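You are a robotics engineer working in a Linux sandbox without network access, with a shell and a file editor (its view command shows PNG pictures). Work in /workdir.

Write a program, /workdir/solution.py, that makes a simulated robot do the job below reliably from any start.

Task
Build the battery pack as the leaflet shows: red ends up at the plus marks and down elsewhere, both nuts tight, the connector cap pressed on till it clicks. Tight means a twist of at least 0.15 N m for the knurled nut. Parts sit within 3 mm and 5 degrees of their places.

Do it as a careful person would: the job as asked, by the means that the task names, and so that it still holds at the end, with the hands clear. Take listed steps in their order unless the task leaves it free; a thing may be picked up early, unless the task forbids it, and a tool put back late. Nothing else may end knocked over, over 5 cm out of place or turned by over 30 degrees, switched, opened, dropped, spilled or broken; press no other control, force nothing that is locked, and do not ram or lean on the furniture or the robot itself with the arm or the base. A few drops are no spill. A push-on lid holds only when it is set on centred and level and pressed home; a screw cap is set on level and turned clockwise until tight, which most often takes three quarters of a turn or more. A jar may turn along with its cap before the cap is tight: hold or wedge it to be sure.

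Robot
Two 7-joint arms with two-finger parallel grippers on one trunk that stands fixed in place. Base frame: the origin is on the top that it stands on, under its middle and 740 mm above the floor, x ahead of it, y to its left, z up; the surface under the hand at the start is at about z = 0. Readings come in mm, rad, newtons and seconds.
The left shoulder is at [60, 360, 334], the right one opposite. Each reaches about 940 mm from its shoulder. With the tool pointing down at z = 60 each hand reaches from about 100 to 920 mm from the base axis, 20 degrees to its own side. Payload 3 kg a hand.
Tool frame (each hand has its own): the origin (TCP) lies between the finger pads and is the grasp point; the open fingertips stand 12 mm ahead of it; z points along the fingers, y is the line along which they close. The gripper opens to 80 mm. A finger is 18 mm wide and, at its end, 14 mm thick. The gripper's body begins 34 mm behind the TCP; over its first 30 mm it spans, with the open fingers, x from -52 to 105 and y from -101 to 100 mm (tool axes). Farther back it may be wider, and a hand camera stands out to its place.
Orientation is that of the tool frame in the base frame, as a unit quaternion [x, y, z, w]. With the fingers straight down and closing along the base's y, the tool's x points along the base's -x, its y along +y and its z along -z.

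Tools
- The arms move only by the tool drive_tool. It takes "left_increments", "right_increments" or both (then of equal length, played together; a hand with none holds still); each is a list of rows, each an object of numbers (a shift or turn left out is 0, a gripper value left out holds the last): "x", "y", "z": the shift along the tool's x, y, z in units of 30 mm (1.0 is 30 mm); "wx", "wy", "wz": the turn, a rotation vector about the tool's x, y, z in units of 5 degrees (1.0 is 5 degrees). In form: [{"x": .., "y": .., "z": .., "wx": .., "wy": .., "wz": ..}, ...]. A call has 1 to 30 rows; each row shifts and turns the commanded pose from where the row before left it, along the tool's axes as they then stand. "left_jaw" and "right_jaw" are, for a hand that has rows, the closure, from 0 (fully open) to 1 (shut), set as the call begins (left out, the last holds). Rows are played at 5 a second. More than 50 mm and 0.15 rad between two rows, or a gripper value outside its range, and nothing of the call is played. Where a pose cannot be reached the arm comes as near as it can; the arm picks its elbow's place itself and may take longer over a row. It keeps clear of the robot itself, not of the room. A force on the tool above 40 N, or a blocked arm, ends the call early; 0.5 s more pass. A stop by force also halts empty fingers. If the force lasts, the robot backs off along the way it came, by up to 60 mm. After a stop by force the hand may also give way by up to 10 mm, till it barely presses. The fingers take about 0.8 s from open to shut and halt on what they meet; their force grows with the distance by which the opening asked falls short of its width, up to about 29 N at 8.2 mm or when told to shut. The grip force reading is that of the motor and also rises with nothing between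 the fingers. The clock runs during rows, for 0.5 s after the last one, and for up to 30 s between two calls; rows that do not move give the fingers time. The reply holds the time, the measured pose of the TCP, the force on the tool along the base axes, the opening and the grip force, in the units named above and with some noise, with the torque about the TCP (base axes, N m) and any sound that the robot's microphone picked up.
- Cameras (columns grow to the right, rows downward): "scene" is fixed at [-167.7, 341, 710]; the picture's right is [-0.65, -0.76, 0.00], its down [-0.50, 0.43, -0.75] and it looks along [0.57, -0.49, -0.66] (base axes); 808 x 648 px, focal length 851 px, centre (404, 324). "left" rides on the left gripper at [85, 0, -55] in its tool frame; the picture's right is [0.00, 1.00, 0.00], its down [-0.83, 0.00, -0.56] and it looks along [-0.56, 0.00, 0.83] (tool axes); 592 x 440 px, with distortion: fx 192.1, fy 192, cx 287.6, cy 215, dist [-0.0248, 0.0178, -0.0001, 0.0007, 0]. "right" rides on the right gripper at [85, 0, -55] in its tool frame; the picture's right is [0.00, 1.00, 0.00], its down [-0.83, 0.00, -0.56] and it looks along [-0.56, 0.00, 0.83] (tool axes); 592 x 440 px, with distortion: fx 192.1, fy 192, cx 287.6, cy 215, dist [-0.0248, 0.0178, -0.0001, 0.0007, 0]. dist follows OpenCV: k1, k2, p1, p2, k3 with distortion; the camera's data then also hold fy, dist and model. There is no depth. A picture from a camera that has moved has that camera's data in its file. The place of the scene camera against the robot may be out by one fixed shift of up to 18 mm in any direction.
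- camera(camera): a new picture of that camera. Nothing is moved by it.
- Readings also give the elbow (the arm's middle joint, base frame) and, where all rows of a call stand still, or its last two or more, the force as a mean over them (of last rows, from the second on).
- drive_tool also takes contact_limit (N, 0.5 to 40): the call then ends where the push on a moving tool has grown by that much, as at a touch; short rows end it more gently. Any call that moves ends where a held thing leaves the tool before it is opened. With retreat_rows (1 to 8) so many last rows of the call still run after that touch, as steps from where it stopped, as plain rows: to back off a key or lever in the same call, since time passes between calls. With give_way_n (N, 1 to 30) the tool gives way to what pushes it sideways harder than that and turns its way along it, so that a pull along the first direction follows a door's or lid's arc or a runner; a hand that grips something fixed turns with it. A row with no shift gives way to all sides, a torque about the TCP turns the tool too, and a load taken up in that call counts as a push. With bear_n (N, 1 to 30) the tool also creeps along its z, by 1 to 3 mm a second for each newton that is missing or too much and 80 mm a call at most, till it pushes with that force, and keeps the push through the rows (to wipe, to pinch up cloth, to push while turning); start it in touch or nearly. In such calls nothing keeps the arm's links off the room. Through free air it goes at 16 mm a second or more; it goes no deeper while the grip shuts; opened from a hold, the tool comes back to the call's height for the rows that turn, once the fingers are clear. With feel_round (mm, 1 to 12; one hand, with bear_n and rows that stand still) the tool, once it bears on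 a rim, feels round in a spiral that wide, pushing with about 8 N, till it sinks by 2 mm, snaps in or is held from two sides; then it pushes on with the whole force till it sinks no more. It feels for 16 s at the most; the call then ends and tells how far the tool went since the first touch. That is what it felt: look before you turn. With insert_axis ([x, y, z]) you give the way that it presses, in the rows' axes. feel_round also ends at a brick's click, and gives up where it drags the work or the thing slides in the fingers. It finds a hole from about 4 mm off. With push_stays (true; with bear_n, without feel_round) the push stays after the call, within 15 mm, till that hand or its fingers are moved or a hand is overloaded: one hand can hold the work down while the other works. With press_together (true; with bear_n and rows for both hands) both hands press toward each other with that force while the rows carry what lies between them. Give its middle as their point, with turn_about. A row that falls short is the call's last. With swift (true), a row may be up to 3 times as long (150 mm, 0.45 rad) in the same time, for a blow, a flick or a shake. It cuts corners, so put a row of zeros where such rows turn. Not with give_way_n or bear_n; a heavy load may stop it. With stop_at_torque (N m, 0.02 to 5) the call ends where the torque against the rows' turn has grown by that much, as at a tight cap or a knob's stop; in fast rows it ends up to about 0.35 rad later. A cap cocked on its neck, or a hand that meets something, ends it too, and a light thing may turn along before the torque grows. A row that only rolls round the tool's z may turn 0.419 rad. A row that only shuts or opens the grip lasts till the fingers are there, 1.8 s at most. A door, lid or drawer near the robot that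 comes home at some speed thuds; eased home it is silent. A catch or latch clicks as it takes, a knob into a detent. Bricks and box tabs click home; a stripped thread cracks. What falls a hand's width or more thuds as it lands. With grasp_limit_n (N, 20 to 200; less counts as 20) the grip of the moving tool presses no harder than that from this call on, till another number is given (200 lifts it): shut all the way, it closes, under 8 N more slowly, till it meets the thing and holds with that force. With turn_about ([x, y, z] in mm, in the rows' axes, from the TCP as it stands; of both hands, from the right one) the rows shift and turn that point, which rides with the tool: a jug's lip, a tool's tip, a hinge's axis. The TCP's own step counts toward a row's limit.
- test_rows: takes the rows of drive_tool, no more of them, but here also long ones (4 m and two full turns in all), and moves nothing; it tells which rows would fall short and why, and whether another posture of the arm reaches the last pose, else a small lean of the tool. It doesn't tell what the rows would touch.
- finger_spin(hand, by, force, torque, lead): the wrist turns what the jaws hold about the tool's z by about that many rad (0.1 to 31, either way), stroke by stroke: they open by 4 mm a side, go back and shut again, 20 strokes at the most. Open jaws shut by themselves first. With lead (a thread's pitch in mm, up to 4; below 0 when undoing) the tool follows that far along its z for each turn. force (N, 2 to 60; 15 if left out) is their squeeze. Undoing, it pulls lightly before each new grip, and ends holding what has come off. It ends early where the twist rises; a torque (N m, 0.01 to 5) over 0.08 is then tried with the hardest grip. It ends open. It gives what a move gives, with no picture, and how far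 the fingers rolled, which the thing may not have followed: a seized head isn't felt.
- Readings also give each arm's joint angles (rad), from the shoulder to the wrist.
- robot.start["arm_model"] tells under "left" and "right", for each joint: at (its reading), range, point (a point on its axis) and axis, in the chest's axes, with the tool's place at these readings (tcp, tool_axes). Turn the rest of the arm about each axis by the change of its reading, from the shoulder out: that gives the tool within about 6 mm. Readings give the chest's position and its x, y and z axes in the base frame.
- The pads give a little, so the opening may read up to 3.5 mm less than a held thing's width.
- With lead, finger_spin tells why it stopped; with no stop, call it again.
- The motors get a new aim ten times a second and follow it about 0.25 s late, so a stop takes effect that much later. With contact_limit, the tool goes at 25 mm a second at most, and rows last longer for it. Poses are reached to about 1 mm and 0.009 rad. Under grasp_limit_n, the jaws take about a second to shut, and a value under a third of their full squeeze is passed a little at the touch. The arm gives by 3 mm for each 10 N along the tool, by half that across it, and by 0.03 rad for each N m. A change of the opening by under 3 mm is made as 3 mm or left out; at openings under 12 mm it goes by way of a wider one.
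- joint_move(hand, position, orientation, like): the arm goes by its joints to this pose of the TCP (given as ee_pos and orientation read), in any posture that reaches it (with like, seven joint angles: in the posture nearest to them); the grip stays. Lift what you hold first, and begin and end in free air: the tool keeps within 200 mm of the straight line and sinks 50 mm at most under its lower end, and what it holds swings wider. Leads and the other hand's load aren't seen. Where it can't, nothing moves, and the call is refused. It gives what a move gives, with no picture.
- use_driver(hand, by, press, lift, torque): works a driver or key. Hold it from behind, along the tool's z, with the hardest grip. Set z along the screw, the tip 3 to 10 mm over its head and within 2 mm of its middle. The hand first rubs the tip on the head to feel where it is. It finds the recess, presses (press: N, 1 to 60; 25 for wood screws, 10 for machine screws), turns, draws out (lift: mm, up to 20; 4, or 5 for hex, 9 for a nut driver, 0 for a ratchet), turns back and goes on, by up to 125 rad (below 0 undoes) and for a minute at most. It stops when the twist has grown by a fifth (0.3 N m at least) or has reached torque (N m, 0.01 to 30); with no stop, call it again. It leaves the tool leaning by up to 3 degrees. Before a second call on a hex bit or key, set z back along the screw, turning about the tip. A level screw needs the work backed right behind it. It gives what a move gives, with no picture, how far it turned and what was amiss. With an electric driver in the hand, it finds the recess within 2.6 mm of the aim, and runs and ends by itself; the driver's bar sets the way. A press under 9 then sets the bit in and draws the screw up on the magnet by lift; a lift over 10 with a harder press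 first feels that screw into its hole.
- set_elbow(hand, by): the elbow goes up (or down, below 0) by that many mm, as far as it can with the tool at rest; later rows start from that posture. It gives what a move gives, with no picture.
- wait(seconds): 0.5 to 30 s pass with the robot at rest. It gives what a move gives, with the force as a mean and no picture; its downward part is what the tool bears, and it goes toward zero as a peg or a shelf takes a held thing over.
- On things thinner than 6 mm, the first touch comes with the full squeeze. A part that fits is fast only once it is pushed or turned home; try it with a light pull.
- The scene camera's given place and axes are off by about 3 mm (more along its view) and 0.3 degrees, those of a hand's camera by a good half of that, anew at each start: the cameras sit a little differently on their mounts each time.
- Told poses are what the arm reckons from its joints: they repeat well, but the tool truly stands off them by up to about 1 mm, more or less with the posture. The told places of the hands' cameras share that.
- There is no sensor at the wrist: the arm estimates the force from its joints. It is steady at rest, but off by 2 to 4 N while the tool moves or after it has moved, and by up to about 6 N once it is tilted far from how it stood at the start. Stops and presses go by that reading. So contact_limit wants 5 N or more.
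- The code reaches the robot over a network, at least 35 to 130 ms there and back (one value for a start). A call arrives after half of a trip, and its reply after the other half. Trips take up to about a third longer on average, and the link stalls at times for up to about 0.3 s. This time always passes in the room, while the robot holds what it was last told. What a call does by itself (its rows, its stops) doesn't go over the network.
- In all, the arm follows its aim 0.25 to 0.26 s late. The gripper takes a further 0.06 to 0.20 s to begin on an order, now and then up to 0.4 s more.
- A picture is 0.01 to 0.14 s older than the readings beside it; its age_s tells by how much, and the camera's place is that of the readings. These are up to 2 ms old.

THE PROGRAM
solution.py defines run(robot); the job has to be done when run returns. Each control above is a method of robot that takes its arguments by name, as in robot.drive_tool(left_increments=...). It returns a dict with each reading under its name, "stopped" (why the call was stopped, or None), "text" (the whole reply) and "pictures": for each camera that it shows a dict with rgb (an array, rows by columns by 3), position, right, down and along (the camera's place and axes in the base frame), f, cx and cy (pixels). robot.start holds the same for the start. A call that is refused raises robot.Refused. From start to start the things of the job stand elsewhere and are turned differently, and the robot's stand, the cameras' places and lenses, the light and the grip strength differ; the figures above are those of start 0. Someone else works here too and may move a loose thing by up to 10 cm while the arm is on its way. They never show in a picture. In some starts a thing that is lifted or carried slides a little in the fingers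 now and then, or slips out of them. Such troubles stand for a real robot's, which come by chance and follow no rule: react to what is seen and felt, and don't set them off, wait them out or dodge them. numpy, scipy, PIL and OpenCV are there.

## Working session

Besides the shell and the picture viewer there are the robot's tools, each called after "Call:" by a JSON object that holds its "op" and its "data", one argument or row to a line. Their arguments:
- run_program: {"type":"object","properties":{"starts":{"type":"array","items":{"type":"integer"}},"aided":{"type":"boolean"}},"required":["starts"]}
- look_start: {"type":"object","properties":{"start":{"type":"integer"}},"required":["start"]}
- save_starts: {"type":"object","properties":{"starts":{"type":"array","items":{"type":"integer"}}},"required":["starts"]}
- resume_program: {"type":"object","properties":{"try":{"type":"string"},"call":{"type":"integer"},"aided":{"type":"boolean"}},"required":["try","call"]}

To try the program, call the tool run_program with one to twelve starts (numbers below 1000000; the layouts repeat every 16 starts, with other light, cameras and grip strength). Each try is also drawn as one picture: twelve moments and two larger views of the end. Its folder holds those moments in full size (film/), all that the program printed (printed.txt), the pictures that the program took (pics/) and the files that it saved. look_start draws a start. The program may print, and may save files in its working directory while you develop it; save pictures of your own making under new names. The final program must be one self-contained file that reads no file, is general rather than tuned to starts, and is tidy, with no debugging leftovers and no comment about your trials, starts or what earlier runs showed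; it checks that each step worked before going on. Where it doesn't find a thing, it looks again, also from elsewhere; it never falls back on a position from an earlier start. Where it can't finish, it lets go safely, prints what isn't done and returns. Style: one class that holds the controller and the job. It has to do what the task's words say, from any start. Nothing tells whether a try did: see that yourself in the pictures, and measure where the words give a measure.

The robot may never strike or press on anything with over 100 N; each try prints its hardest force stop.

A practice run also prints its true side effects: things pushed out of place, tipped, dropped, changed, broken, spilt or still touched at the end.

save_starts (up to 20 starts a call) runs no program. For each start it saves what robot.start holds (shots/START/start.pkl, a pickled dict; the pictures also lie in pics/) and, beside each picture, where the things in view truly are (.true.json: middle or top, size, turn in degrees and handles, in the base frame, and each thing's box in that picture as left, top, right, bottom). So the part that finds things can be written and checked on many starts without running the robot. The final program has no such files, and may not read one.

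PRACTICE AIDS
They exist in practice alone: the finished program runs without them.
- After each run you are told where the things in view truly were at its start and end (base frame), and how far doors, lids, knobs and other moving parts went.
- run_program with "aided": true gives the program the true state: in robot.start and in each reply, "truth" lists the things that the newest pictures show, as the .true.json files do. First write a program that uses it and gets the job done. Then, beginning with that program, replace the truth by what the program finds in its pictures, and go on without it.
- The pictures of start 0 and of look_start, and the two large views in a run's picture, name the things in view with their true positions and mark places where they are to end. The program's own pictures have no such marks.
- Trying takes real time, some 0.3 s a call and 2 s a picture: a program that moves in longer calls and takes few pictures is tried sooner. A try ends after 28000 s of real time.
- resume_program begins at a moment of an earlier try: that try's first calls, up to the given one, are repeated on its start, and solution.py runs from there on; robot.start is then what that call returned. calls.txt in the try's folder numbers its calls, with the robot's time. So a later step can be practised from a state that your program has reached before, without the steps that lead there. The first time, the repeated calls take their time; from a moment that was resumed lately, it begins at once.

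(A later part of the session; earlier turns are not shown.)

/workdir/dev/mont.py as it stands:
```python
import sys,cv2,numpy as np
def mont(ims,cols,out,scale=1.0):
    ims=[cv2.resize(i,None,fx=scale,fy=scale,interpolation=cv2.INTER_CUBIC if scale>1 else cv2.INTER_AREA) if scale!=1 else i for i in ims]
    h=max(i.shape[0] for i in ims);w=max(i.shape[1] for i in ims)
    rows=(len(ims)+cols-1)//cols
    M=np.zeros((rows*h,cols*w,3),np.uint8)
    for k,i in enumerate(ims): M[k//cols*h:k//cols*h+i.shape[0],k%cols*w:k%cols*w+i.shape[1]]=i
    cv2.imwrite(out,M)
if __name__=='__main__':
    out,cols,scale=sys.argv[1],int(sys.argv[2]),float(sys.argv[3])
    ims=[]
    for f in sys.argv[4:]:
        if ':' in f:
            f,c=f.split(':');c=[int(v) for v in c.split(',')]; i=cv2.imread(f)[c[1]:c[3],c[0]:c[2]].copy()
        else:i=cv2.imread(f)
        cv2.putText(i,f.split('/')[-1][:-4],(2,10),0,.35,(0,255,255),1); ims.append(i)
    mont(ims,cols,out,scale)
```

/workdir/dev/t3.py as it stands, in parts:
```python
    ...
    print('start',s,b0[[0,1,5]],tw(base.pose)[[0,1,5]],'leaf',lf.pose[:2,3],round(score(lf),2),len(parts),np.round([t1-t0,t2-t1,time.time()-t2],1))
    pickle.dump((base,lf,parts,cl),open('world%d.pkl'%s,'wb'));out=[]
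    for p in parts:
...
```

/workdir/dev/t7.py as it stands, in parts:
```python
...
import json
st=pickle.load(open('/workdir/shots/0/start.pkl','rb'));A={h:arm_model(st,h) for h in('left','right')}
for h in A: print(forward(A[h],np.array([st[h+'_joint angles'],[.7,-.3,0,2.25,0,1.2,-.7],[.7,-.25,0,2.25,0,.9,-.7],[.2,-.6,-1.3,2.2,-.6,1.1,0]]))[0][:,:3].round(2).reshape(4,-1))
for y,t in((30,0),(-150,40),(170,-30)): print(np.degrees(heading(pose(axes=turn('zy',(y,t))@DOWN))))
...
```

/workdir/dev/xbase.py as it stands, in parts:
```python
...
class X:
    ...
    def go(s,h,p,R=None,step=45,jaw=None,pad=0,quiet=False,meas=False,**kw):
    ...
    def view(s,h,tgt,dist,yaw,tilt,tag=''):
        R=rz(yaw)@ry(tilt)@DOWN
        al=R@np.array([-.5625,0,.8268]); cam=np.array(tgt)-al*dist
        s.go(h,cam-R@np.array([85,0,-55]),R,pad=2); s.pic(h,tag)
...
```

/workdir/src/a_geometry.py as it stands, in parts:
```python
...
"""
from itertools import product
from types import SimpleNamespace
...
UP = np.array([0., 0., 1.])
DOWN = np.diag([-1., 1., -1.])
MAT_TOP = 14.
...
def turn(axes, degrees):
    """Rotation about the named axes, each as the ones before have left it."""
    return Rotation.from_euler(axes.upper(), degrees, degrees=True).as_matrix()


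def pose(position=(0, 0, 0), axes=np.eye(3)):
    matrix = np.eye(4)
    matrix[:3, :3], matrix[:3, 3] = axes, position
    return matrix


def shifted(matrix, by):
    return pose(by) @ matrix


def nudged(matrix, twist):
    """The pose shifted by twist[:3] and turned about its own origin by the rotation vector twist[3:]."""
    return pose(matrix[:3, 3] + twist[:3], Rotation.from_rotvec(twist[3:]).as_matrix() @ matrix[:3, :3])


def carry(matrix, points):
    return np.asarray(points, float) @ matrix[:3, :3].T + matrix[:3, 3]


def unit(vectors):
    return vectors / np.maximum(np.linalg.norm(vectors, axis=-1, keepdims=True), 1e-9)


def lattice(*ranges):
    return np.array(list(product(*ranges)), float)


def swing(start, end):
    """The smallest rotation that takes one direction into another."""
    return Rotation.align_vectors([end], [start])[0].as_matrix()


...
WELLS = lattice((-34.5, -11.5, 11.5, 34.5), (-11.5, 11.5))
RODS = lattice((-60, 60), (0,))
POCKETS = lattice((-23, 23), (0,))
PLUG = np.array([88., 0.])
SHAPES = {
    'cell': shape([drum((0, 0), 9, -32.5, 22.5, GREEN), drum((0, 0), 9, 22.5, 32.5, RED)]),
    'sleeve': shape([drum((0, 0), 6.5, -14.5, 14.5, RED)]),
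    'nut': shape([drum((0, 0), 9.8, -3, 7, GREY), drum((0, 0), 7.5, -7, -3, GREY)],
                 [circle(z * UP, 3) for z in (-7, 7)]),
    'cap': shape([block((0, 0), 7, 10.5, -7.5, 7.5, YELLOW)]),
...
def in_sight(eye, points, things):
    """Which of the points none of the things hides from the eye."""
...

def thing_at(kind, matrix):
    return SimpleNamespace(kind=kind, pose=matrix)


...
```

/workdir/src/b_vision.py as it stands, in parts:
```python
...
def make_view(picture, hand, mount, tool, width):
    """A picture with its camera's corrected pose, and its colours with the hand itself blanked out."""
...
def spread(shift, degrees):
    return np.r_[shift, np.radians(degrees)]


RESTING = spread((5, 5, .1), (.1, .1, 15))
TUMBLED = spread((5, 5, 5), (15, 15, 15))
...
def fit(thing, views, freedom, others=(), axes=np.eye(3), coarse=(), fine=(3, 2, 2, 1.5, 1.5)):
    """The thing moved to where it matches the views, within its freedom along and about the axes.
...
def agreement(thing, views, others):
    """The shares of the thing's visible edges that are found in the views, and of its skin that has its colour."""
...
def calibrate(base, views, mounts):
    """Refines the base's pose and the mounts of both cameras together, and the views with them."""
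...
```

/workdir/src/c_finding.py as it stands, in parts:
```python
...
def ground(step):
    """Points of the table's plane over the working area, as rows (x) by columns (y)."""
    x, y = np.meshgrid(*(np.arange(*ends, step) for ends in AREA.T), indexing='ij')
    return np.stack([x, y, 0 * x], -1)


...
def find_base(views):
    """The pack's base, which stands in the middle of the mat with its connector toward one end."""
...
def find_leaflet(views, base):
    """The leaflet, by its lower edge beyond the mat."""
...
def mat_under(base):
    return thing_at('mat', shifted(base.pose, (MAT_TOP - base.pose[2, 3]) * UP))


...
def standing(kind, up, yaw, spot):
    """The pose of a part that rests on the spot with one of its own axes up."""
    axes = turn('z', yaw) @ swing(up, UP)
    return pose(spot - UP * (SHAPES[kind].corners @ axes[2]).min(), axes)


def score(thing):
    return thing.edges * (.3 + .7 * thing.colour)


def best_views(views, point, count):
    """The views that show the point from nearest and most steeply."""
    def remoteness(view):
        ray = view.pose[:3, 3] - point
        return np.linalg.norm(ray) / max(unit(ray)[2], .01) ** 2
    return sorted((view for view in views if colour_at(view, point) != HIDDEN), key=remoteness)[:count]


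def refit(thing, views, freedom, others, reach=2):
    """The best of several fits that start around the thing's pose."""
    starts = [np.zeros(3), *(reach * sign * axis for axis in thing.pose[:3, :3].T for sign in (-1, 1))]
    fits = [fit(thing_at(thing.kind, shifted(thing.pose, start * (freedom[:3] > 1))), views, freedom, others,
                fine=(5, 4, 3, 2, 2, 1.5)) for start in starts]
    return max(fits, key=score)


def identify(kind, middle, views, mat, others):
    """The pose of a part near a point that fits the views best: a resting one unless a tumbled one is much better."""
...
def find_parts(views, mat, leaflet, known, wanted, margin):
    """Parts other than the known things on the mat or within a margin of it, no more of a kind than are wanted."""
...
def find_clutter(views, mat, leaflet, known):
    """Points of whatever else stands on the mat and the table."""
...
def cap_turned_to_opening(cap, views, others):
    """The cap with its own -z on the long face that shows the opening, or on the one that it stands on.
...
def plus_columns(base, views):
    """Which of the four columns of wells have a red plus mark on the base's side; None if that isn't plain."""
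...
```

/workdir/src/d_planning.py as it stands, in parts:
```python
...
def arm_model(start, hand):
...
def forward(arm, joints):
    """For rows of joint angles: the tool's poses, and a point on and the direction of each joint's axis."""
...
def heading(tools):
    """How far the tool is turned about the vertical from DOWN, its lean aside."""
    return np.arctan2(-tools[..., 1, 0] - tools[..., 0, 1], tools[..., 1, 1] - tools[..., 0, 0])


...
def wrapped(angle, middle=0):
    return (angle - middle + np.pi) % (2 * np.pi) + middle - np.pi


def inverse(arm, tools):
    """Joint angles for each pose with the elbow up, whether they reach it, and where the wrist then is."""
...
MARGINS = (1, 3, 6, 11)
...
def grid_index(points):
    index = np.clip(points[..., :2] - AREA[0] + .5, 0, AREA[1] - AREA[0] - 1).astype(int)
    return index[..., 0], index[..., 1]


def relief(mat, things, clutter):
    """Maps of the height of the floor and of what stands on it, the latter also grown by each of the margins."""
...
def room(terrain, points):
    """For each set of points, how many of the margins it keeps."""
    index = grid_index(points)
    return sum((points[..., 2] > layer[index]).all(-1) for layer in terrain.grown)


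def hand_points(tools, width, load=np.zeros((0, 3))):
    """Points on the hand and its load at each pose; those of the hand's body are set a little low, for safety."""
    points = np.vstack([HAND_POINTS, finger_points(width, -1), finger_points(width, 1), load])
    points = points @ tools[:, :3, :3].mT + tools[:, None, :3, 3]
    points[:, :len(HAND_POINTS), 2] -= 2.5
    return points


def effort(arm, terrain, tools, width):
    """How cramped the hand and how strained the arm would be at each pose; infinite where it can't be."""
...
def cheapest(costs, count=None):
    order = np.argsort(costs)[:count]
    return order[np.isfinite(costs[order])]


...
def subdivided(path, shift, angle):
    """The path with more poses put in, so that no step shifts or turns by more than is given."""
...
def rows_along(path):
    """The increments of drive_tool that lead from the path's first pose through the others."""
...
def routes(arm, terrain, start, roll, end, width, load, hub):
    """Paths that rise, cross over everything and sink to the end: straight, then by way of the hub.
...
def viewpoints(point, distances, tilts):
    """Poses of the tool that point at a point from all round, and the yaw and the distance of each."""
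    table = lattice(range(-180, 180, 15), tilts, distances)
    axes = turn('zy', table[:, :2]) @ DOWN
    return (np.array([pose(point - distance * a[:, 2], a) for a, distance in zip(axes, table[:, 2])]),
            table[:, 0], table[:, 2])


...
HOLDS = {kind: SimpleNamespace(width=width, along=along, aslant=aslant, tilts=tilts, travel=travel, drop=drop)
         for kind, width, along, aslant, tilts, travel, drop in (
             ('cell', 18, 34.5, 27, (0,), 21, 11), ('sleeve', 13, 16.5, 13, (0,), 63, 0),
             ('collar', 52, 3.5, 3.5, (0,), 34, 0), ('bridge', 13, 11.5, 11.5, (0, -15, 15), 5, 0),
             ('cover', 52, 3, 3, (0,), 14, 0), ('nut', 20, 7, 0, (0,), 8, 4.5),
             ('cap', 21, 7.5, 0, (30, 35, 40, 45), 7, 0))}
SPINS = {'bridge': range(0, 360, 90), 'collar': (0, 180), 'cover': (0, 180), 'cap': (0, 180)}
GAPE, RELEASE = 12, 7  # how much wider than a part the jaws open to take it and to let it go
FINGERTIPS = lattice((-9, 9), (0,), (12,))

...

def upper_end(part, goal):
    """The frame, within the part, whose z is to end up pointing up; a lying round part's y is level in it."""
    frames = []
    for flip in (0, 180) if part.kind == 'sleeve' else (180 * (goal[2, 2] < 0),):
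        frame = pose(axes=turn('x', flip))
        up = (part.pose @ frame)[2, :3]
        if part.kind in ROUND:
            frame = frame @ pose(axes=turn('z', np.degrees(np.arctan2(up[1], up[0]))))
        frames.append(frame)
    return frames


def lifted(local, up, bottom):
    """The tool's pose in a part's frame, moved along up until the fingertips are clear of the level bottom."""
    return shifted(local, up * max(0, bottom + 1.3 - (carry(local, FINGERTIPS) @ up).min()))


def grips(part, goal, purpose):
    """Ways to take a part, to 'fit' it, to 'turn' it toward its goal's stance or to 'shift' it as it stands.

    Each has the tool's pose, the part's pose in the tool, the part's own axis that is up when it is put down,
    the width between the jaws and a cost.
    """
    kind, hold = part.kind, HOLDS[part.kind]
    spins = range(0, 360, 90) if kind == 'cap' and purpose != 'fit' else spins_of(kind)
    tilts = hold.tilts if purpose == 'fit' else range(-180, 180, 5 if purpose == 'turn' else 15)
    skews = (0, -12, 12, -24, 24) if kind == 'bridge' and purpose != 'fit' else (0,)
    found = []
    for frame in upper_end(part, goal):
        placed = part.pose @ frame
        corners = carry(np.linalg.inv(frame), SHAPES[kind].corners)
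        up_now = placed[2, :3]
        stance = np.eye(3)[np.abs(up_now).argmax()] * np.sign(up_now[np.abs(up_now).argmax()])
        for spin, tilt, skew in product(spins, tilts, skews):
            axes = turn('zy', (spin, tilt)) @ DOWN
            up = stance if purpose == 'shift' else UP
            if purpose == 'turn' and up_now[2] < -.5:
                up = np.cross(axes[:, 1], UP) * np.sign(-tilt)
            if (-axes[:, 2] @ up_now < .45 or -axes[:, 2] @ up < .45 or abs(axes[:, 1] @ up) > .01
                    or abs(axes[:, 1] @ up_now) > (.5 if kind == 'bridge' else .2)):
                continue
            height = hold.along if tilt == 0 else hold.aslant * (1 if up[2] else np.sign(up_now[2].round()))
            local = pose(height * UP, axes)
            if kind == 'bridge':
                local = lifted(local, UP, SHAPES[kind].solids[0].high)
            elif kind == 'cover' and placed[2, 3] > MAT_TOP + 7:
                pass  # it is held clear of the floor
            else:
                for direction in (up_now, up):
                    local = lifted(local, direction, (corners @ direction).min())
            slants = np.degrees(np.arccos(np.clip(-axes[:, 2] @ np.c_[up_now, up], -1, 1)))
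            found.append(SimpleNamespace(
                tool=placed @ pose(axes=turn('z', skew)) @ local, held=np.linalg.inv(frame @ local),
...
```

```bash
cd /workdir; python - <<'E'
d=open('src/d_planning.py').read()
i=d.index("def upper_end(")
d=d[:i]+'''def lifted(local, up, bottom):
    """The tool's pose in a part's frame, moved along up until the fingertips are clear of the level bottom."""
    return shifted(local, up * max(0, bottom + 1.3 - (carry(local, FINGERTIPS) @ up).min()))


def grip_frames(part, goal, purpose):
    """Frames within the part whose z is to point up next: in the goal's stance, or as it stands for a shift."""
    for flip in (0, 180) if part.kind == 'sleeve' and purpose != 'shift' else (180 * (goal[2, 2] < 0),):
        axes = turn('x', flip)
        up = part.pose[2, :3] @ axes
        if part.kind in ROUND:
            axes = axes @ turn('z', np.degrees(np.arctan2(up[1], up[0])))
            up = part.pose[2, :3] @ axes
        if purpose == 'shift':
            axes = axes @ swing(UP, np.sign(up) * (np.abs(up) == np.abs(up).max()))
        yield pose(axes=axes)


def grips(part, goal, purpose):
    """Ways to take a part, to 'fit' it, to 'turn' it toward its goal's stance or to 'shift' it as it stands.

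    Each has the tool's pose, the part's pose in the tool, the part's own axis that is up when it is put down,
    the width between the jaws, their opening beforehand and a cost.
    """
    kind, hold, fitting = part.kind, HOLDS[part.kind], purpose == 'fit'
    found = []
    for frame in grip_frames(part, goal, purpose):
        placed = part.pose @ frame
        up_now = placed[2, :3]
        upright = abs(frame[2, 2]) > .5
        corners = carry(np.linalg.inv(frame), SHAPES[kind].corners)
        by_knob = kind == 'bridge' and frame[2, 2] > .5
        spins = spins_of(kind) if fitting or (upright and kind != 'cap') else range(0, 360, 90)
        for spin, tilt in product(spins, hold.tilts if fitting else range(-150, 151, 5)):
            axes = turn('zy', (spin, tilt)) @ DOWN
            across, closing = turn('z', spin).T[:2]
            up = across * np.sign(tilt) if purpose == 'turn' and up_now[2] < -.5 else UP
            slants = np.degrees(np.arccos(np.clip(-axes[:, 2] @ np.c_[up_now, up], -1, 1)))
            width = hold.width if by_knob else np.ptp(corners @ closing)
            if slants.max() > 63 or abs(closing @ up_now) > (.2 if kind in ROUND else .5) or width > 66:
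                continue
            height = hold.along if (fitting or by_knob) else (
                max(0, corners[:, 2].max() - 6) if purpose == 'shift' else hold.aslant * (1 if up[2] else -1))
            length = np.ptp(corners @ across)
            offsets = (0,) if length < 50 or purpose == 'turn' else (0, -18, 18) if fitting else (
                np.linspace(-1, 1, 5) * (length / 2 - 11))
            skews = range(-24, 25, 8) if by_knob and not fitting else (0,)
            for offset, skew in product(offsets, skews):
                local = pose(height * UP + offset * across, axes)
                if by_knob:
                    local = lifted(local, UP, SHAPES[kind].solids[0].high)
                elif not (fitting and kind == 'cover' and placed[2, 3] > MAT_TOP + 7):
                    for direction in (up_now, up):
                        local = lifted(local, direction, (corners @ direction).min())
                cost = (slants ** 2).sum() / 1500 + abs(skew) / 8 + abs(offset) / 15 + 5 * abs(closing @ up_now)
                found += [SimpleNamespace(tool=placed @ pose(axes=turn('z', skew)) @ local,
                                          held=np.linalg.inv(frame @ local), up=frame[:3, :3] @ up, width=width,
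                                          opening=round(width + gape + 4 * bool(skew)), cost=cost + 2.5 * (gape < GAPE))
                          for gape in (GAPE, GAPE / 2)]
    return found


def ranked_grips(arm, terrain, options):
    """The grips that the arm can take with their costs, the best first."""
    costs = np.array([grip.cost for grip in options])
    openings = np.array([grip.opening for grip in options])
    for opening in set(openings):
        tools = np.array([grip.tool for grip in options])[openings == opening]
        costs[openings == opening] += effort(arm, terrain, tools, opening)
    return [(costs[index], options[index]) for index in cheapest(costs)]


def seats(kind, goal):
    """The poses that count as the goal, as high over it as the part is let go."""
    flips = (0, 180) if kind == 'sleeve' else (0,)
    return np.array([shifted(goal, HOLDS[kind].drop * UP) @ pose(axes=turn('zx', (spin, flip)))
                     for spin in spins_of(kind) for flip in flips])


def resting_places(terrain, part, up):
    """Poses on level, roomy ground for a part with one of its axes up, and a cost for each."""
    def distance_from(mask):
        return cv2.distanceTransform((~mask).astype(np.uint8), cv2.DIST_L2, 3)

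    on_mat = terrain.floor > MAT_TOP
    spots = ground(20).reshape(-1, 3)
    spots[:, 2] = MAT_TOP * on_mat[grid_index(spots)]
    places = np.array([standing(part.kind, up, yaw, np.zeros(3)) for yaw in range(0, 360, 15)])
    places = np.repeat(places[None], len(spots), 0)
    places[..., :3, 3] += spots[:, None]
    places = places.reshape(-1, 4, 4)
    corners = SHAPES[part.kind].corners
    outline = lattice(*np.linspace(corners.min(0), corners.max(0), 3).T)
    under = grid_index(outline @ places[:, :3, :3].mT + places[:, None, :3, 3])
    middle = grid_index(places[:, :3, 3])
    to_mat, to_table = distance_from(on_mat), distance_from(~on_mat)
    to_things = distance_from(terrain.heights > 0)[under].min(1)
    moved = np.linalg.norm((places - part.pose)[:, :2, 3], axis=1)
    costs = (np.maximum(0, 115 - distance_from(terrain.heights > 48)[middle]) / 20
             + np.maximum(0, 40 - to_things) / 8 + moved / 150 + to_mat[middle] / 40)
    level = (to_table[under].min(1) > 8) | (to_mat[under].min(1) > 28)
    best = cheapest(np.where(level & (to_things > 12) & (moved > 15) & (to_mat[middle] < 110), costs, np.inf), 900)
    return places[best], costs[best]


def ranked_targets(arm, terrain, grip, places, costs):
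    """The places at which the arm can let go of a part that it holds by the grip, with their costs, the best first."""
    tools = places @ np.linalg.inv(grip.held)
    turning = np.abs(wrapped(heading(tools) - heading(grip.tool)))
    costs = costs + turning / 3 + effort(arm, terrain, tools, grip.width + RELEASE)
    return [(costs[index], places[index]) for index in cheapest(costs)]
'''
d=d.replace("('cap', 21, 7.5, 0, (30","('cap', 21, 7.5, 0, (30")
open('src/d_planning.py','w').write(d)
b=open('src/b_vision.py').read()
b=b.replace("RESTING = spread((5, 5, .1), (.1, .1, 15))","RESTING = spread((5, 5, .01), (.02, .02, 15))")
open('src/b_vision.py','w').write(b)
E
cat > src/e_job.py <<'E'


# ---------------------------------------------------------------- the job

HANDS = ('left', 'right')
READY = [.7, -.3, 0, 2.25, 0, 1.2, -.7]  # joint angles of either arm, high over the mat
AWAY = [.2, -.6, -1.3, 2.2, -.6, 1.1, 0]  # and out at its own side
HOVER = 22
NUT_TORQUE = .25


def leaflet_steps(plus):
    """The leaflet's steps, each a list of places in the base's frame; those of one step are filled in any order."""
    def places(kind, spots, height):
        return [SimpleNamespace(kind=kind, pose=pose((*spot, height)), filled=False) for spot in spots]

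    cells = places('cell', WELLS, 11.5)
    for cell, red_up in zip(cells, np.repeat(plus, 2)):
        cell.pose[:3, :3] = turn('x', 0 if red_up else 180)
    return [cells[:4], cells[4:], places('sleeve', RODS, 15), places('collar', [(0, 0)], 39.5),
            places('bridge', POCKETS, 51.5), places('cover', [(0, 0)], 52.5), places('nut', RODS, 62.5),
            places('cap', [PLUG], -1.5)]


class PackBuilder:
    """Drives one arm at a time, with the other out of the way. A setback is raised as a RuntimeError."""

    def __init__(self, robot):
        self.robot = robot
        self.reply = robot.start
        self.arms = {hand: arm_model(robot.start, hand) for hand in HANDS}
        self.mounts = {hand: pose() for hand in HANDS}
        self.calibrated = set()
        self.hand = None
        self.aim = None
        self.held = None
        self.base = self.leaflet = None
        self.steps = []
        self.parts = []
        self.clutter = np.zeros((0, 3))
        self.bumps = np.zeros((0, 3))

    # ------------------------------------------------------------ moving

    def reading(self, name):
        return self.reply[f'{self.hand}_{name}']

    def tool(self):
        return pose(self.reading('ee_pos'), Rotation.from_quat(self.reading('orientation')).as_matrix())

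    def play(self, rows, **options):
        self.reply = self.robot.drive_tool(**{f'{self.hand}_increments': rows}, **options)
        if self.held and self.reading('width') < self.held.width - 5:
            kind, self.held, self.aim = self.held.kind, None, self.tool()
            raise RuntimeError(f'the {kind} has slipped out of the fingers')

    def drive(self, path, step=45, contact=None):
        """Moves through the poses. With a contact limit it tells whether it has touched something on the way."""
        poses = subdivided([self.aim, *path], step, .14)
        rows = rows_along([*poses, poses[-1]])
        for first in range(0, len(rows), 30):
            self.play(rows[first:first + 30], **({'contact_limit': contact} if contact else {}))
            self.aim = poses[min(first + 30, len(poses) - 1)]
            if self.reply['stopped'] or np.linalg.norm((self.tool() - self.aim)[:3, 3]) > 7:
                self.aim = self.tool()
                if contact:
                    return True
                raise RuntimeError(f'the {self.hand} arm fell short: {self.reply["stopped"]}')
        return False

    def settle(self, target, tolerance=.3):
        """Works off what the tool stands beside the target."""
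        for _ in range(5):
            error = np.r_[(target - self.tool())[:3, 3],
                          Rotation.from_matrix(target[:3, :3] @ self.tool()[:3, :3].T).as_rotvec()]
            if np.linalg.norm(error * [1, 1, .5, 50, 50, 50]) < 1.3 * tolerance:
                break
            self.drive([nudged(self.aim, .8 * error)])

    def set_jaws(self, width):
        self.play([{'x': 0.}], **{f'{self.hand}_jaw': float(np.clip(1 - width / 80, 0, 1))})

    def can_drive(self, path):
        try:
            rows = rows_along([self.aim, *path])
            return 'fall short' not in self.robot.test_rows(**{f'{self.hand}_increments': rows})['text']
        except self.robot.Refused:
            return False

    def paths(self, terrain, target, width, held=None, start=None):
        arm = self.arms[self.hand]
        roll = self.reading('joint angles')[6] if start is None else inverse(arm, start[None])[0][0, 6]
        load = carry(held.pose, SHAPES[held.kind].corners) if held else np.zeros((0, 3))
        return routes(arm, terrain, self.aim if start is None else start, roll, target, width, load,
                      self.base.pose[:3, 3] * [0, 1, 0] + (380, 0, 230))

    def travel(self, terrain, target):
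        """Goes to the target over everything, if a way there is found."""
        path = next(filter(self.can_drive, self.paths(terrain, target, self.reading('width'), self.held)), None)
        if path:
            self.drive(path)
        return bool(path)

    def assume(self, joints):
        target = forward(self.arms[self.hand], np.array([joints]))[0][0]
        self.reply = self.robot.joint_move(hand=self.hand, position=target[:3, 3].tolist(), like=joints,
                                           orientation=Rotation.from_matrix(target[:3, :3]).as_quat().tolist())
        self.aim = self.tool()

    def withdraw(self):
        """Takes the hand up from the work and back into the ready posture."""
        terrain, upright = self.terrain(), forward(self.arms[self.hand], np.array([READY]))[0][0]
        if not self.travel(terrain, upright):
            self.drive([shifted(self.aim, UP * max(0, 300 - self.aim[2, 3]))])
        self.assume(READY)

    def take_up(self, hand):
        """Makes a hand the working one, with its camera calibrated."""
        if hand != self.hand:
            self.withdraw()
            self.assume(AWAY)
            self.hand = hand
            self.assume(READY)
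        if hand not in self.calibrated:
            self.look_at_base()

    # ------------------------------------------------------------ what stands where

    def open_places(self):
        return [place for step in self.steps for place in step if not place.filled]

    def goal(self, place):
        return self.base.pose @ place.pose

    def pack(self, before=None):
        """The base with what is on it, or with all that will be on it when the last part of a kind is due."""
        places = [place for step in self.steps for place in step]
        due = max([i for i, place in enumerate(places) if place.kind == before and not place.filled], default=0)
        return [self.base] + [thing_at(place.kind, self.goal(place))
                              for i, place in enumerate(places) if place.filled or i < due]

    def things(self, but=None):
        return [self.leaflet, *self.pack(), *(part for part in self.parts if part is not but)]

    def terrain(self, things=None):
        return relief(mat_under(self.base), things or self.things(), np.vstack([self.clutter, self.bumps]))

    def terrain_when_due(self, part):
        order = [step[0].kind for step in self.steps]
        later = [p for p in self.parts if order.index(p.kind) > order.index(part.kind)]
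        return self.terrain([self.leaflet, *self.pack(part.kind), *later])

    # ------------------------------------------------------------ looking

    def picture(self):
        picture = self.robot.camera(camera=self.hand)['pictures'][self.hand]
        return make_view(picture, self.hand, self.mounts[self.hand], self.tool(), self.reading('width'))

    def look(self, point, yaw, distances, tilts, but=None):
        """Pictures of a point, from as near and with the hand turned as nearly to the yaw as can be: one or none."""
        terrain = self.terrain()
        tools, yaws, reaches = viewpoints(point, distances, tilts)
        costs = reaches / 40 + np.abs(wrapped(np.radians(yaws - yaw))) * 3
        costs += effort(self.arms[self.hand], terrain, tools, self.reading('width'))
        costs[room(terrain, hand_points(tools, self.reading('width'))) < len(MARGINS)] = np.inf
        if but:
            eyes = tools[:, :3] @ (85, 0, -55, 1)
            costs += [0 if cost == np.inf or in_sight(eye, point[None], self.things(but))[0] else 4
                      for eye, cost in zip(eyes, costs)]
        for index in cheapest(costs, 6):
            if self.travel(terrain, tools[index]):
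                return [self.picture()]
        return []

    def look_at_base(self, views=()):
        """Views of the base from several sides, which also calibrate the hand's camera."""
        views = list(views)
        for yaw in (0, -55, -110, 110, 55):
            views += self.look(self.base.pose[:3, 3], yaw, (100, 130), (0,))
        calibrate(self.base, views, self.mounts)
        if agreement(self.base, views[-3:], self.pack()[1:])[0] < .3:
            raise RuntimeError('the base is not where it was taken to be')
        self.calibrated.add(self.hand)
        return views

    def begin(self):
        """Finds the base and the leaflet from high up, puts one arm out of the way and reads the marks."""
        views = []
        for self.hand, side in zip(HANDS[::-1], (-1, 1)):
            self.aim = self.tool()
            self.drive([shifted(self.aim, UP * max(0, 340 - self.aim[2, 3])),
                        pose((370, 260 * side - 50, 330), turn('y', 25) @ DOWN)])
            views.append(self.picture())
            if side < 0:
                self.assume(AWAY)
        for y in (-40, -220, 100):
            self.drive([pose((370, y, 330), self.aim[:3, :3])])
            views.append(self.picture())
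            self.base = find_base(views)
            self.leaflet = self.base and find_leaflet(views, self.base)
            if self.leaflet:
                break
        else:
            raise RuntimeError('the mat with the base and the leaflet are not in sight')
        views = self.look_at_base([view for view in views if view.hand == self.hand])
        for yaw in (20, -20, 180):
            plus = plus_columns(self.base, views)
            if plus is not None:
                break
            views += self.look(self.base.pose[:3, 3], yaw, (90,), (-15,))
        else:
            raise RuntimeError('the marks on the base cannot be read')
        self.steps = leaflet_steps(plus)
        return views

    def missing(self):
        return {kind: sum(place.kind == kind for place in self.open_places())
                - sum(part.kind == kind for part in self.parts) for kind in KINDS}

    def survey(self, views=(), wide=False):
        """Looks over the whole mat and round it, keeps the parts that are still in place and finds the others."""
        views = list(views)
        self.set_jaws(80)
        sides = (-330, -165, 0, 165, 330) if wide else (-250, -85, 85, 250)
        for row, x in enumerate((-140, 0, 130) if wide else (-100, 70)):
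            for y in sides[::(-1) ** row]:
                views += self.look(self.base.pose[:3, 3] * [1, 1, 0] + (x, y, 0), 0, (185, 230), (20,))
        self.find_base_again(views)
        self.leaflet = find_leaflet(views, self.base) or self.leaflet
        mat = mat_under(self.base)
        self.parts = [part for part in self.parts if self.still_there(part, best_views(views, part.pose[:3, 3], 4))]
        old = list(self.parts)
        for margin in (110, 110, 320 if wide else 180):
            if any(self.missing().values()):
                self.parts += find_parts(views, mat, self.leaflet, self.pack() + self.parts, self.missing(), margin)
        self.clutter = find_clutter(views, mat, self.leaflet, self.pack() + self.parts)
        for part in [part for part in self.parts if not any(part is kept for kept in old)]:
            part.views = best_views(views, part.pose[:3, 3], 3)
            if part.kind in ('nut', 'cap') or not part.resting or abs(part.pose[2, 2]) < .9 or score(part) < .35:
                self.inspect(part)

    def find_base_again(self, views):
        """Follows the base if it has been moved."""
        others = self.pack()[1:]
        if score(refit(self.base, views, RESTING, others)) < .2:
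            self.base = find_base(views) or self.base
        self.base = refit(self.base, best_views(views, self.base.pose[:3, 3], 6), RESTING, self.pack()[1:])

    def still_there(self, part, views):
        seen = fit(part, views, RESTING if part.resting else TUMBLED, self.things(part))
        return score(seen) > .3 and np.linalg.norm((seen.pose - part.pose)[:3, 3]) < 2.5

    def inspect(self, part):
        """Looks closely from several sides at how a part lies; it is forgotten if it isn't there."""
        middle, others = part.pose[:3, 3], self.things(part)
        level = np.argmin(np.abs(part.pose[2, :3]) + [0, .5, .2])
        yaw = np.degrees(np.arctan2(part.pose[1, level], part.pose[0, level]))
        views = []
        for aside in (0, 180, 90, -90):
            views += self.look(middle, yaw + aside, (60, 90, 125), (-15, 0, 20), but=part)
            if aside == 0:
                continue
            seen = identify(part.kind, middle, views + part.views, mat_under(self.base), others)
            if part.kind == 'cap':
                seen.pose = cap_turned_to_opening(seen, views, others)
            if seen.pose is not None and score(seen) > .3:
                part.pose, part.resting, part.views, part.checked = seen.pose, seen.resting, views, False
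                return
        self.parts = [other for other in self.parts if other is not part]

    def find_all(self):
        """Surveys the work until every part that is still to be fitted is found, if need be with the other hand."""
        for attempt in range(3):
            if not any(self.missing().values()):
                return
            if attempt == 2:
                self.take_up(HANDS[self.hand == HANDS[0]])
            self.survey(wide=attempt > 0)

    # ------------------------------------------------------------ planning

    def plans(self, hand, terrain, part, place, purpose):
        """Grips with the pose at which the part is then let go, and their costs, the better grips first."""
        arm, goal, spots = self.arms[hand], self.goal(place), {}
        later = None if purpose == 'fit' else self.terrain_when_due(part)
        for grip_cost, grip in ranked_grips(arm, terrain, grips(part, goal, purpose))[:30]:
            if purpose == 'fit':
                targets = ranked_targets(arm, terrain, grip, seats(part.kind, goal), 0)[:2]
            else:
                key = tuple(grip.up.round(2))
                spots[key] = spots.get(key) or resting_places(terrain, part, grip.up)
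                targets = ranked_targets(arm, terrain, grip, *spots[key])[:60:6]
                targets = islice((t for t in targets if self.leads_on(thing_at(part.kind, t[1]), place, later)), 2)
            for cost, target in targets:
                yield grip_cost + cost, grip, target

    def leads_on(self, part, place, terrain):
        """Whether a part that lies so can be fitted, or else turned further."""
        goal = self.goal(place)
        upright = part.pose[2, 2] * goal[2, 2] > .9 or (part.kind == 'sleeve' and part.pose[2, 2] < -.9)
        if upright:
            return any(cost < 7 for hand in HANDS for cost, *_ in islice(self.plans(hand, terrain, part, place, 'fit'), 1))
        return any(ranked_grips(arm, terrain, grips(part, goal, 'turn')) for arm in self.arms.values())

    def try_to(self, purpose, part, place):
        """Carries a part to its place or to a better spot by the best plan that the arms can follow, if any."""
        terrain = self.terrain(self.things(part))
        choices = []
        for hand in HANDS:
            plans = self.plans(hand, terrain, part, place, purpose)
            first = next(plans, None)
            if first:
                choices.append((first[0] + 2 * (hand != self.hand), hand, chain([first], islice(plans, 14))))
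        for _, hand, plans in sorted(choices):
            self.take_up(hand)
            for _, grip, target in plans:
                path = self.whole_way(terrain, part, grip, target, purpose == 'fit')
                if path:
                    self.pick(part, grip, path)
                    if purpose == 'fit':
                        self.fit_in(part, place, target)
                    else:
                        self.put_down(part, target)
                    return True
        return False

    def whole_way(self, terrain, part, grip, target, fitting):
        """The path to over the part, if the arm can also take it from there and bring it to the target."""
        release = target @ np.linalg.inv(grip.held)
        rise = HOLDS[part.kind].travel + 8 if fitting else HOVER
        for path in self.paths(self.terrain(), hover_over(grip.tool), max(grip.opening, self.reading('width'))):
            if self.can_drive([*path, grip.tool]):
                onward = self.paths(terrain, shifted(release, rise * UP), grip.width, thing_at(part.kind, grip.held),
                                    start=grip.tool)
                if any(self.can_drive([*path, grip.tool, *rest, release]) for rest in onward):
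                    return path
        return None

    def clear_the_way(self):
        """Moves the parts that could no longer be taken once the pack has grown. Tells whether it has moved one."""
        for part in self.parts:
            if not getattr(part, 'checked', False):
                place = next(place for place in self.open_places() if place.kind == part.kind)
                options, terrain = grips(part, self.goal(place), 'shift'), self.terrain_when_due(part)
                part.checked = any(ranked[0][0] < 4 for arm in self.arms.values()
                                   for ranked in [ranked_grips(arm, terrain, options)] if ranked)
                if not part.checked and part.moves < 2 and self.try_to('shift', part, place):
                    return True
        return False

    def work_on(self, step):
        """Fits one part of the step, or else brings one nearer to being fitted."""
        def amiss(part, place):
            return -abs(part.pose[2, 2]) if part.kind == 'sleeve' else -part.pose[2, 2] * place.pose[2, 2]

        pairs = sorted(((part, place) for place in step for part in self.parts
                        if part.kind == place.kind and not place.filled), key=lambda pair: round(amiss(*pair)))
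        for purpose, least, most in (('fit', -1, -.85), ('turn', -.95, .5), ('shift', -1, .5), ('turn', .5, 1),
                                     ('shift', .5, 1)):
            for part, place in pairs:
                if least - .01 <= amiss(part, place) <= most + .01 and self.try_to(purpose, part, place):
                    return
        for part, _ in pairs[:1]:
            for other in sorted(self.parts, key=lambda p: np.linalg.norm((p.pose - part.pose)[:3, 3]))[1:4]:
                if self.try_to('shift', other, next(p for p in self.open_places() if p.kind == other.kind)):
                    return
        raise RuntimeError(f'no {step[0].kind} can be reached')
E
python - <<'E'
a=open('/workdir/src/a_geometry.py').read()
a=a.replace("from itertools import product","from itertools import chain, islice, product")
a=a.replace("""def thing_at(kind, matrix):
    return SimpleNamespace(kind=kind, pose=matrix)""","""def thing_at(kind, matrix):
    return SimpleNamespace(kind=kind, pose=matrix, resting=True, views=[], checked=False, moves=0)""")
open('/workdir/src/a_geometry.py','w').write(a)
d=open('/workdir/src/d_planning.py').read()
d=d.replace('''def grip_frames(''','''def hover_over(tool):
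    """The pose from which the tool comes down to a grip: as nearly over it as keeps the part between the fingers."""
    return shifted(tool, HOVER * unit(UP - tool[2, 1] * tool[:3, 1]))


def grip_frames(''').replace("FINGERTIPS = ","HOVER = 22\nFINGERTIPS = ")
open('/workdir/src/d_planning.py','w').write(d)
e=open('/workdir/src/e_job.py').read()
e=e.replace("HOVER = 22\n","").replace("if not getattr(part, 'checked', False):","if not part.checked:")
open('/workdir/src/e_job.py','w').write(e)
E
cat > dev/t8.py <<'E'
# offline dry run of the planner on true layouts
from lib import *
import json,os
st=pickle.load(open('/workdir/shots/0/start.pkl','rb'))
class R: start=st
CAPS={0:(176,-173,7.5,180,83),2:(147,-53,7,90,135),8:(190,-116,10.5,-1,-10),10:(193,-99,7.5,0,30)}
def world(s):
    T={}
    for f in glob.glob('/workdir/shots/%d/pics/*.true.json'%s):
        for t in json.load(open(f))['things']: T[(t['name'],tuple(t['centre']))]=t
    cov=[t for t in T.values() if t['name'].endswith('cover')][0]['centre']
    if os.path.exists('world%d.pkl'%s):
        base,lf,parts,cl=pickle.load(open('world%d.pkl'%s,'rb'))
        P=[]
        for p in parts:
            q=thing_at(p.kind,p.pose);q.resting=p.resting;P.append(q)
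            if p.kind=='cap':
                if s==0:q.pose=q.pose@pose(axes=turn('y',180))
                if s in(2,10):q.pose=q.pose@pose(axes=turn('y',90))
        return base,lf,P,cl
    base=thing_at('base',pose((cov[0]-4,cov[1]+202,40.5),turn('z',-90)));mat=mat_under(base)
    lf=thing_at('leaflet',pose((base.pose[0,3]+175,base.pose[1,3],0),turn('zx',(-90,60))));P=[]
    for t in T.values():
        k=t['name'].split()[-1];c=np.array(t['centre'],float)
        if t['tilt'] in(0,180,90):
            up={0:(0,0,1),180:(0,0,-1),90:(1,0,0)}[t['tilt']]
            M=standing(k,up,t['yaw']+90*(t['tilt']==90),np.r_[c[:2],0]);M[2,3]+=14*(c[2]-M[2,3]>7)+8*(k=='cover')
        else: M=pose(c,turn('yz',(-t['tilt'],t['yaw'])))
        P.append(thing_at(k,M))
    P.append(thing_at('cap',standing('cap',(0,0,1),40,np.array([base.pose[0,3]-70,base.pose[1,3]-10,14.]))))
    return base,lf,P,np.zeros((0,3))
class D(PackBuilder):
    def can_drive(s,p): return len(p)<=30
    def take_up(s,h):
        if h!=s.hand: s.log.append('<%s>'%h[0]);s.hand=h;s.at(forward(s.arms[h],np.array([READY]))[0][0])
    def at(s,M):
        s.aim=M;s.reply=dict(s.reply);s.reply[s.hand+'_joint angles']=inverse(s.arms[s.hand],M[None])[0][0];s.reply[s.hand+'_width']=30
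    def pick(s,part,grip,path): s.g=grip;s.parts=[p for p in s.parts if p is not part]
    def d(s,M): return '%d/%d'%(np.degrees(heading(M)),np.degrees(np.arcsin(M[2,0])))
    def fit_in(s,part,place,t): place.filled=True;M=t@np.linalg.inv(s.g.held);s.log.append(part.kind[:3]+('(%s>%s)'%(s.d(s.g.tool),s.d(M)) if part.kind in('cap',) else ''));s.at(shifted(M,40*UP))
    def put_down(s,part,t):
        M=t@np.linalg.inv(s.g.held);s.log.append('[%s %s %s > %s %s]'%(part.kind,part.pose[:3,3].astype(int),s.d(s.g.tool),t[:3,3].astype(int),s.d(M)))
        part.pose=t;part.moves+=1;part.checked=False;s.parts.append(part);s.at(shifted(M,40*UP))
for s in map(int,sys.argv[1:]):
    t0=time.time();b=D(R);b.log=[];b.base,b.leaflet,b.parts,b.clutter=world(s);b.steps=leaflet_steps([1,0,1,0]);b.take_up('left')
    try:
        for step in b.steps:
            for k in range(20):
                if all(p.filled for p in step):break
                if not b.clear_the_way(): b.work_on(step)
    except RuntimeError as e: b.log.append('FAIL %s %s'%(e,[(p.kind,p.pose[:3,3].round()) for p in b.parts if p.kind==step[0].kind]))
    print(s,'%.0fs'%(time.time()-t0),' '.join(b.log),flush=True)
E
cd dev; (python t3.py 0 1 2 4 > o1.txt &  python t3.py 6 7 8 10 > o2.txt; wait); cat o1.txt o2.txt | grep -o '[a-z]* [0-9./]* e[0-9.]* ![^|]*'; export OMP_NUM_THREADS=1; (timeout 400 python t8.py 0 1 2 3 > o1.txt 2>&1 &  timeout 400 python t8.py 4 5 6 7 > o2.txt 2>&1; wait); cat o1.txt o2.txt
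```

```text
cap 0.60/0.83 e0.9 ![ 176. -173.    7.] t0/180
cell 0.29/0.80 e108.0 ![540. -37.  52.] t20/0 
collar 0.50/0.95 e1.6 ![ 428. -268.   24.] t0/0
sleeve 0.57/0.61 e3.2 ![348. 274.   6.] t90/90 
0 30s <l> cel cel cel cel cel cel cel [cell [514 140   9] 178/9 > [300 100  22] -74/9] [cell [300 100  22] -74/-30 > [280 100  46] -89/59] cel sle sle col [bridge [ 197 -370    7] -144/-20 > [ 260 -240   21] 180/-19] bri [bridge [248 -74  21] -27/-10 > [ 260 -240   21] 0/-10] bri cov nut [nut [195  85   9] -178/14 > [280 120  23] 179/15] [nut [280 120  23] 179/55 > [320 180  21] -150/-34] nut [cap [ 175 -173    7] -10/0 > [ 240 -240   21] -15/0] [cap [ 240 -240   21] -105/0 > [ 260 -240   21] -105/0] [cap [ 260 -240   21] -14/-34 > [ 240 -240   24] 135/54] [cap [ 240 -240   24] -45/0 > [ 260 -240   24] -45/0] [cap [ 260 -240   24] -45/0 > [ 260 -260   24] -45/0] [cap [ 260 -260   24] -45/0 > [ 280 -260   24] -45/0] [cap [ 280 -260   24] -45/0 > [ 280 -280   24] -45/0] <r> [cap [ 280 -280   24] 135/-34 > [ 320 -300   21] -59/55] cap(30/30>-89/30)
1 9s <l> [collar [ 428 -267   24] -87/0 > [ 140 -160   10] -90/0] cel cel cel cel cel cel cel cel <r> sle sle <l> col bri bri cov nut [nut [283 -15  20] -169/34 > [260 100  21] -95/34] nut cap(-103/34>-89/35)
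2 24s <l> <r> [bridge [164 157  21] 75/35 > [ 200 -100   21] 119/35] cel cel cel cel cel cel cel [cell [451 -83  22] 0/-13 > [240 140  22] 57/14] [cell [240 140  22] 57/44 > [240 160  46] 147/-45] cel sle <l> [sleeve [347 273   6] 85/44 > [280 240  28] -150/-45] <r> sle <l> [collar [ 385 -245   23] -88/0 > [ 380 -220   24] -90/0] col bri [bridge [ 189 -306   18] -133/-16 > [ 380 -260   21] 165/-35] bri cov [nut [214  19  20] 162/25 > [ 220 -200   21] 163/24] nut [nut [141  99   6] 173/10 > [240 160  21] 173/9] nut FAIL no cap can be reached [('cap', array([147., -53.,   8.]))]
3 9s <l> [bridge [267 -51  21] -119/0 > [ 260 -260   21] -90/0] <r> cel cel cel cel cel cel cel cel sle <l> sle col bri [bridge [ 218 -357   19] 155/-12 > [ 260 -260   21] 105/-35] bri cov nut nut cap(-140/45>-90/45)
4 12s <l> cel cel cel cel cel cel cel [cell [501   5  23] 0/-12 > [420  40  22] 74/15] [cell [420  40  22] 74/34 > [420  60  46] 134/-54] cel sle sle [collar [ 410 -179   24] -92/10 > [ 140 -140   10] -90/10] col bri <r> bri <l> cov nut nut [cap [ 236 -138   21] -3/0 > [ 280 -300   21] 0/0] cap(89/29>-90/30)
5 8s <l> cel cel cel cel cel cel cel cel sle sle col bri [bridge [ 194 -301   15] -180/-15 > [ 260 -260   21] 89/-39] bri cov nut nut cap(-140/45>-90/45)
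6 15s <l> <r> [collar [ 444 -202   23] 95/14 > [ 420 -240   24] 89/14] cel cel cel cel cel cel [cell [502  54   9] 0/0 > [420 100  22] 30/0] [cell [420 100  22] 30/39 > [440 100  46] 75/-50] cel [cell [178  66   8] 178/0 > [300 100  22] 134/0] [cell [300 100  22] 134/30 > [300 140  46] -120/-59] cel sle sle col <l> bri [bridge [ 189 -259   14] -175/0 > [ 260 -280   21] -165/-19] bri cov nut nut cap(161/34>-89/34)
7 12s <l> [cap [ 283 -116   21] -124/4 > [240   0  21] -120/5] cel cel cel cel <r> cel cel cel [cell [500 -78  23] 0/-13 > [300 100  22] -44/14] [cell [300 100  22] -44/34 > [280 100  46] -104/-55] cel sle <l> sle [collar [ 428 -267   24] -88/0 > [ 140 -160   10] -90/0] col bri bri cov nut nut cap(149/29>-89/30)
```

```bash
cd /workdir/dev; sed -n '/^for s in map/q;p' t8.py > dry.py; cat > t9.py <<'E'
exec(open('dry.py').read())
def setup(s,upto):
    b=D(R);b.log=[];b.base,b.leaflet,b.parts,b.clutter=world(s);b.steps=leaflet_steps([1,0,1,0]);b.take_up('left')
    for st in b.steps:
        if st[0].kind==upto:break
        for p in st:p.filled=True
        b.parts=[p for p in b.parts if p.kind!=st[0].kind]
    return b,[p for p in b.parts if p.kind==upto][0],st[0]
def dbg(b,part,place,purpose):
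    tr=b.terrain(b.things(part))
    for h in HANDS:
        G=grips(part,b.goal(place),purpose);r=ranked_grips(b.arms[h],tr,G);print(h,purpose,len(G),len(r),[(round(c,1),b.d(g.tool),g.width,g.up.round().astype(int).tolist()) for c,g in r[:4]])
        for c,g in r[:3]:
            T=ranked_targets(b.arms[h],tr,g,*((seats(part.kind,b.goal(place)),0) if purpose=='fit' else resting_places(tr,part,g.up)));print('    ',len(T),[(round(c,1),t[:3,3].round().tolist(),b.d(t@np.linalg.inv(g.held)),b.leads_on(thing_at(part.kind,t),place,tr)) for c,t in T[:2]])
b,p,pl=setup(0,'cap');dbg(b,p,pl,'turn')
p.pose=standing('cap',(0,1,0),-45,np.array([260,-240,14.]));dbg(b,p,pl,'turn')
b,p,pl=setup(2,'cap');dbg(b,p,pl,'turn');dbg(b,p,pl,'shift')
b,p,pl=setup(7,'collar');dbg(b,p,pl,'fit')
H=[]
for s in (1,7,2,6):
    b,p,pl=setup(s,'collar');h=b.terrain().heights[50:560,150:1000];im=cv2.applyColorMap(np.clip(h*2.4,0,255).astype(np.uint8),cv2.COLORMAP_JET);im[h==0]=255;H.append(im)
mont(H,2,'/workdir/v/a.png')
E
python t9.py
```

```text
left turn 112 18 [(np.float64(2.9), '-10/35', np.float64(14.000000000000005), [0, -1, 0]), (np.float64(3.0), '-10/30', np.float64(14.000000000000005), [0, -1, 0]), (np.float64(3.3), '169/44', np.float64(14.000000000000005), [0, 1, 0]), (np.float64(3.3), '169/39', np.float64(14.000000000000005), [0, 1, 0])]
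     0 []
     0 []
     0 []
right turn 112 16 [(np.float64(3.0), '79/44', np.float64(21.0), [-1, 0, 0]), (np.float64(3.4), '79/39', np.float64(21.0), [-1, 0, 0]), (np.float64(3.8), '79/34', np.float64(21.0), [-1, 0, 0]), (np.float64(4.4), '79/29', np.float64(21.0), [-1, 0, 0])]
     0 []
     0 []
     0 []
left turn 28 0 []
right turn 28 0 []
left turn 28 0 []
right turn 28 0 []
left shift 200 0 []
right shift 200 0 []
left fit 12 0 []
right fit 12 0 []
```

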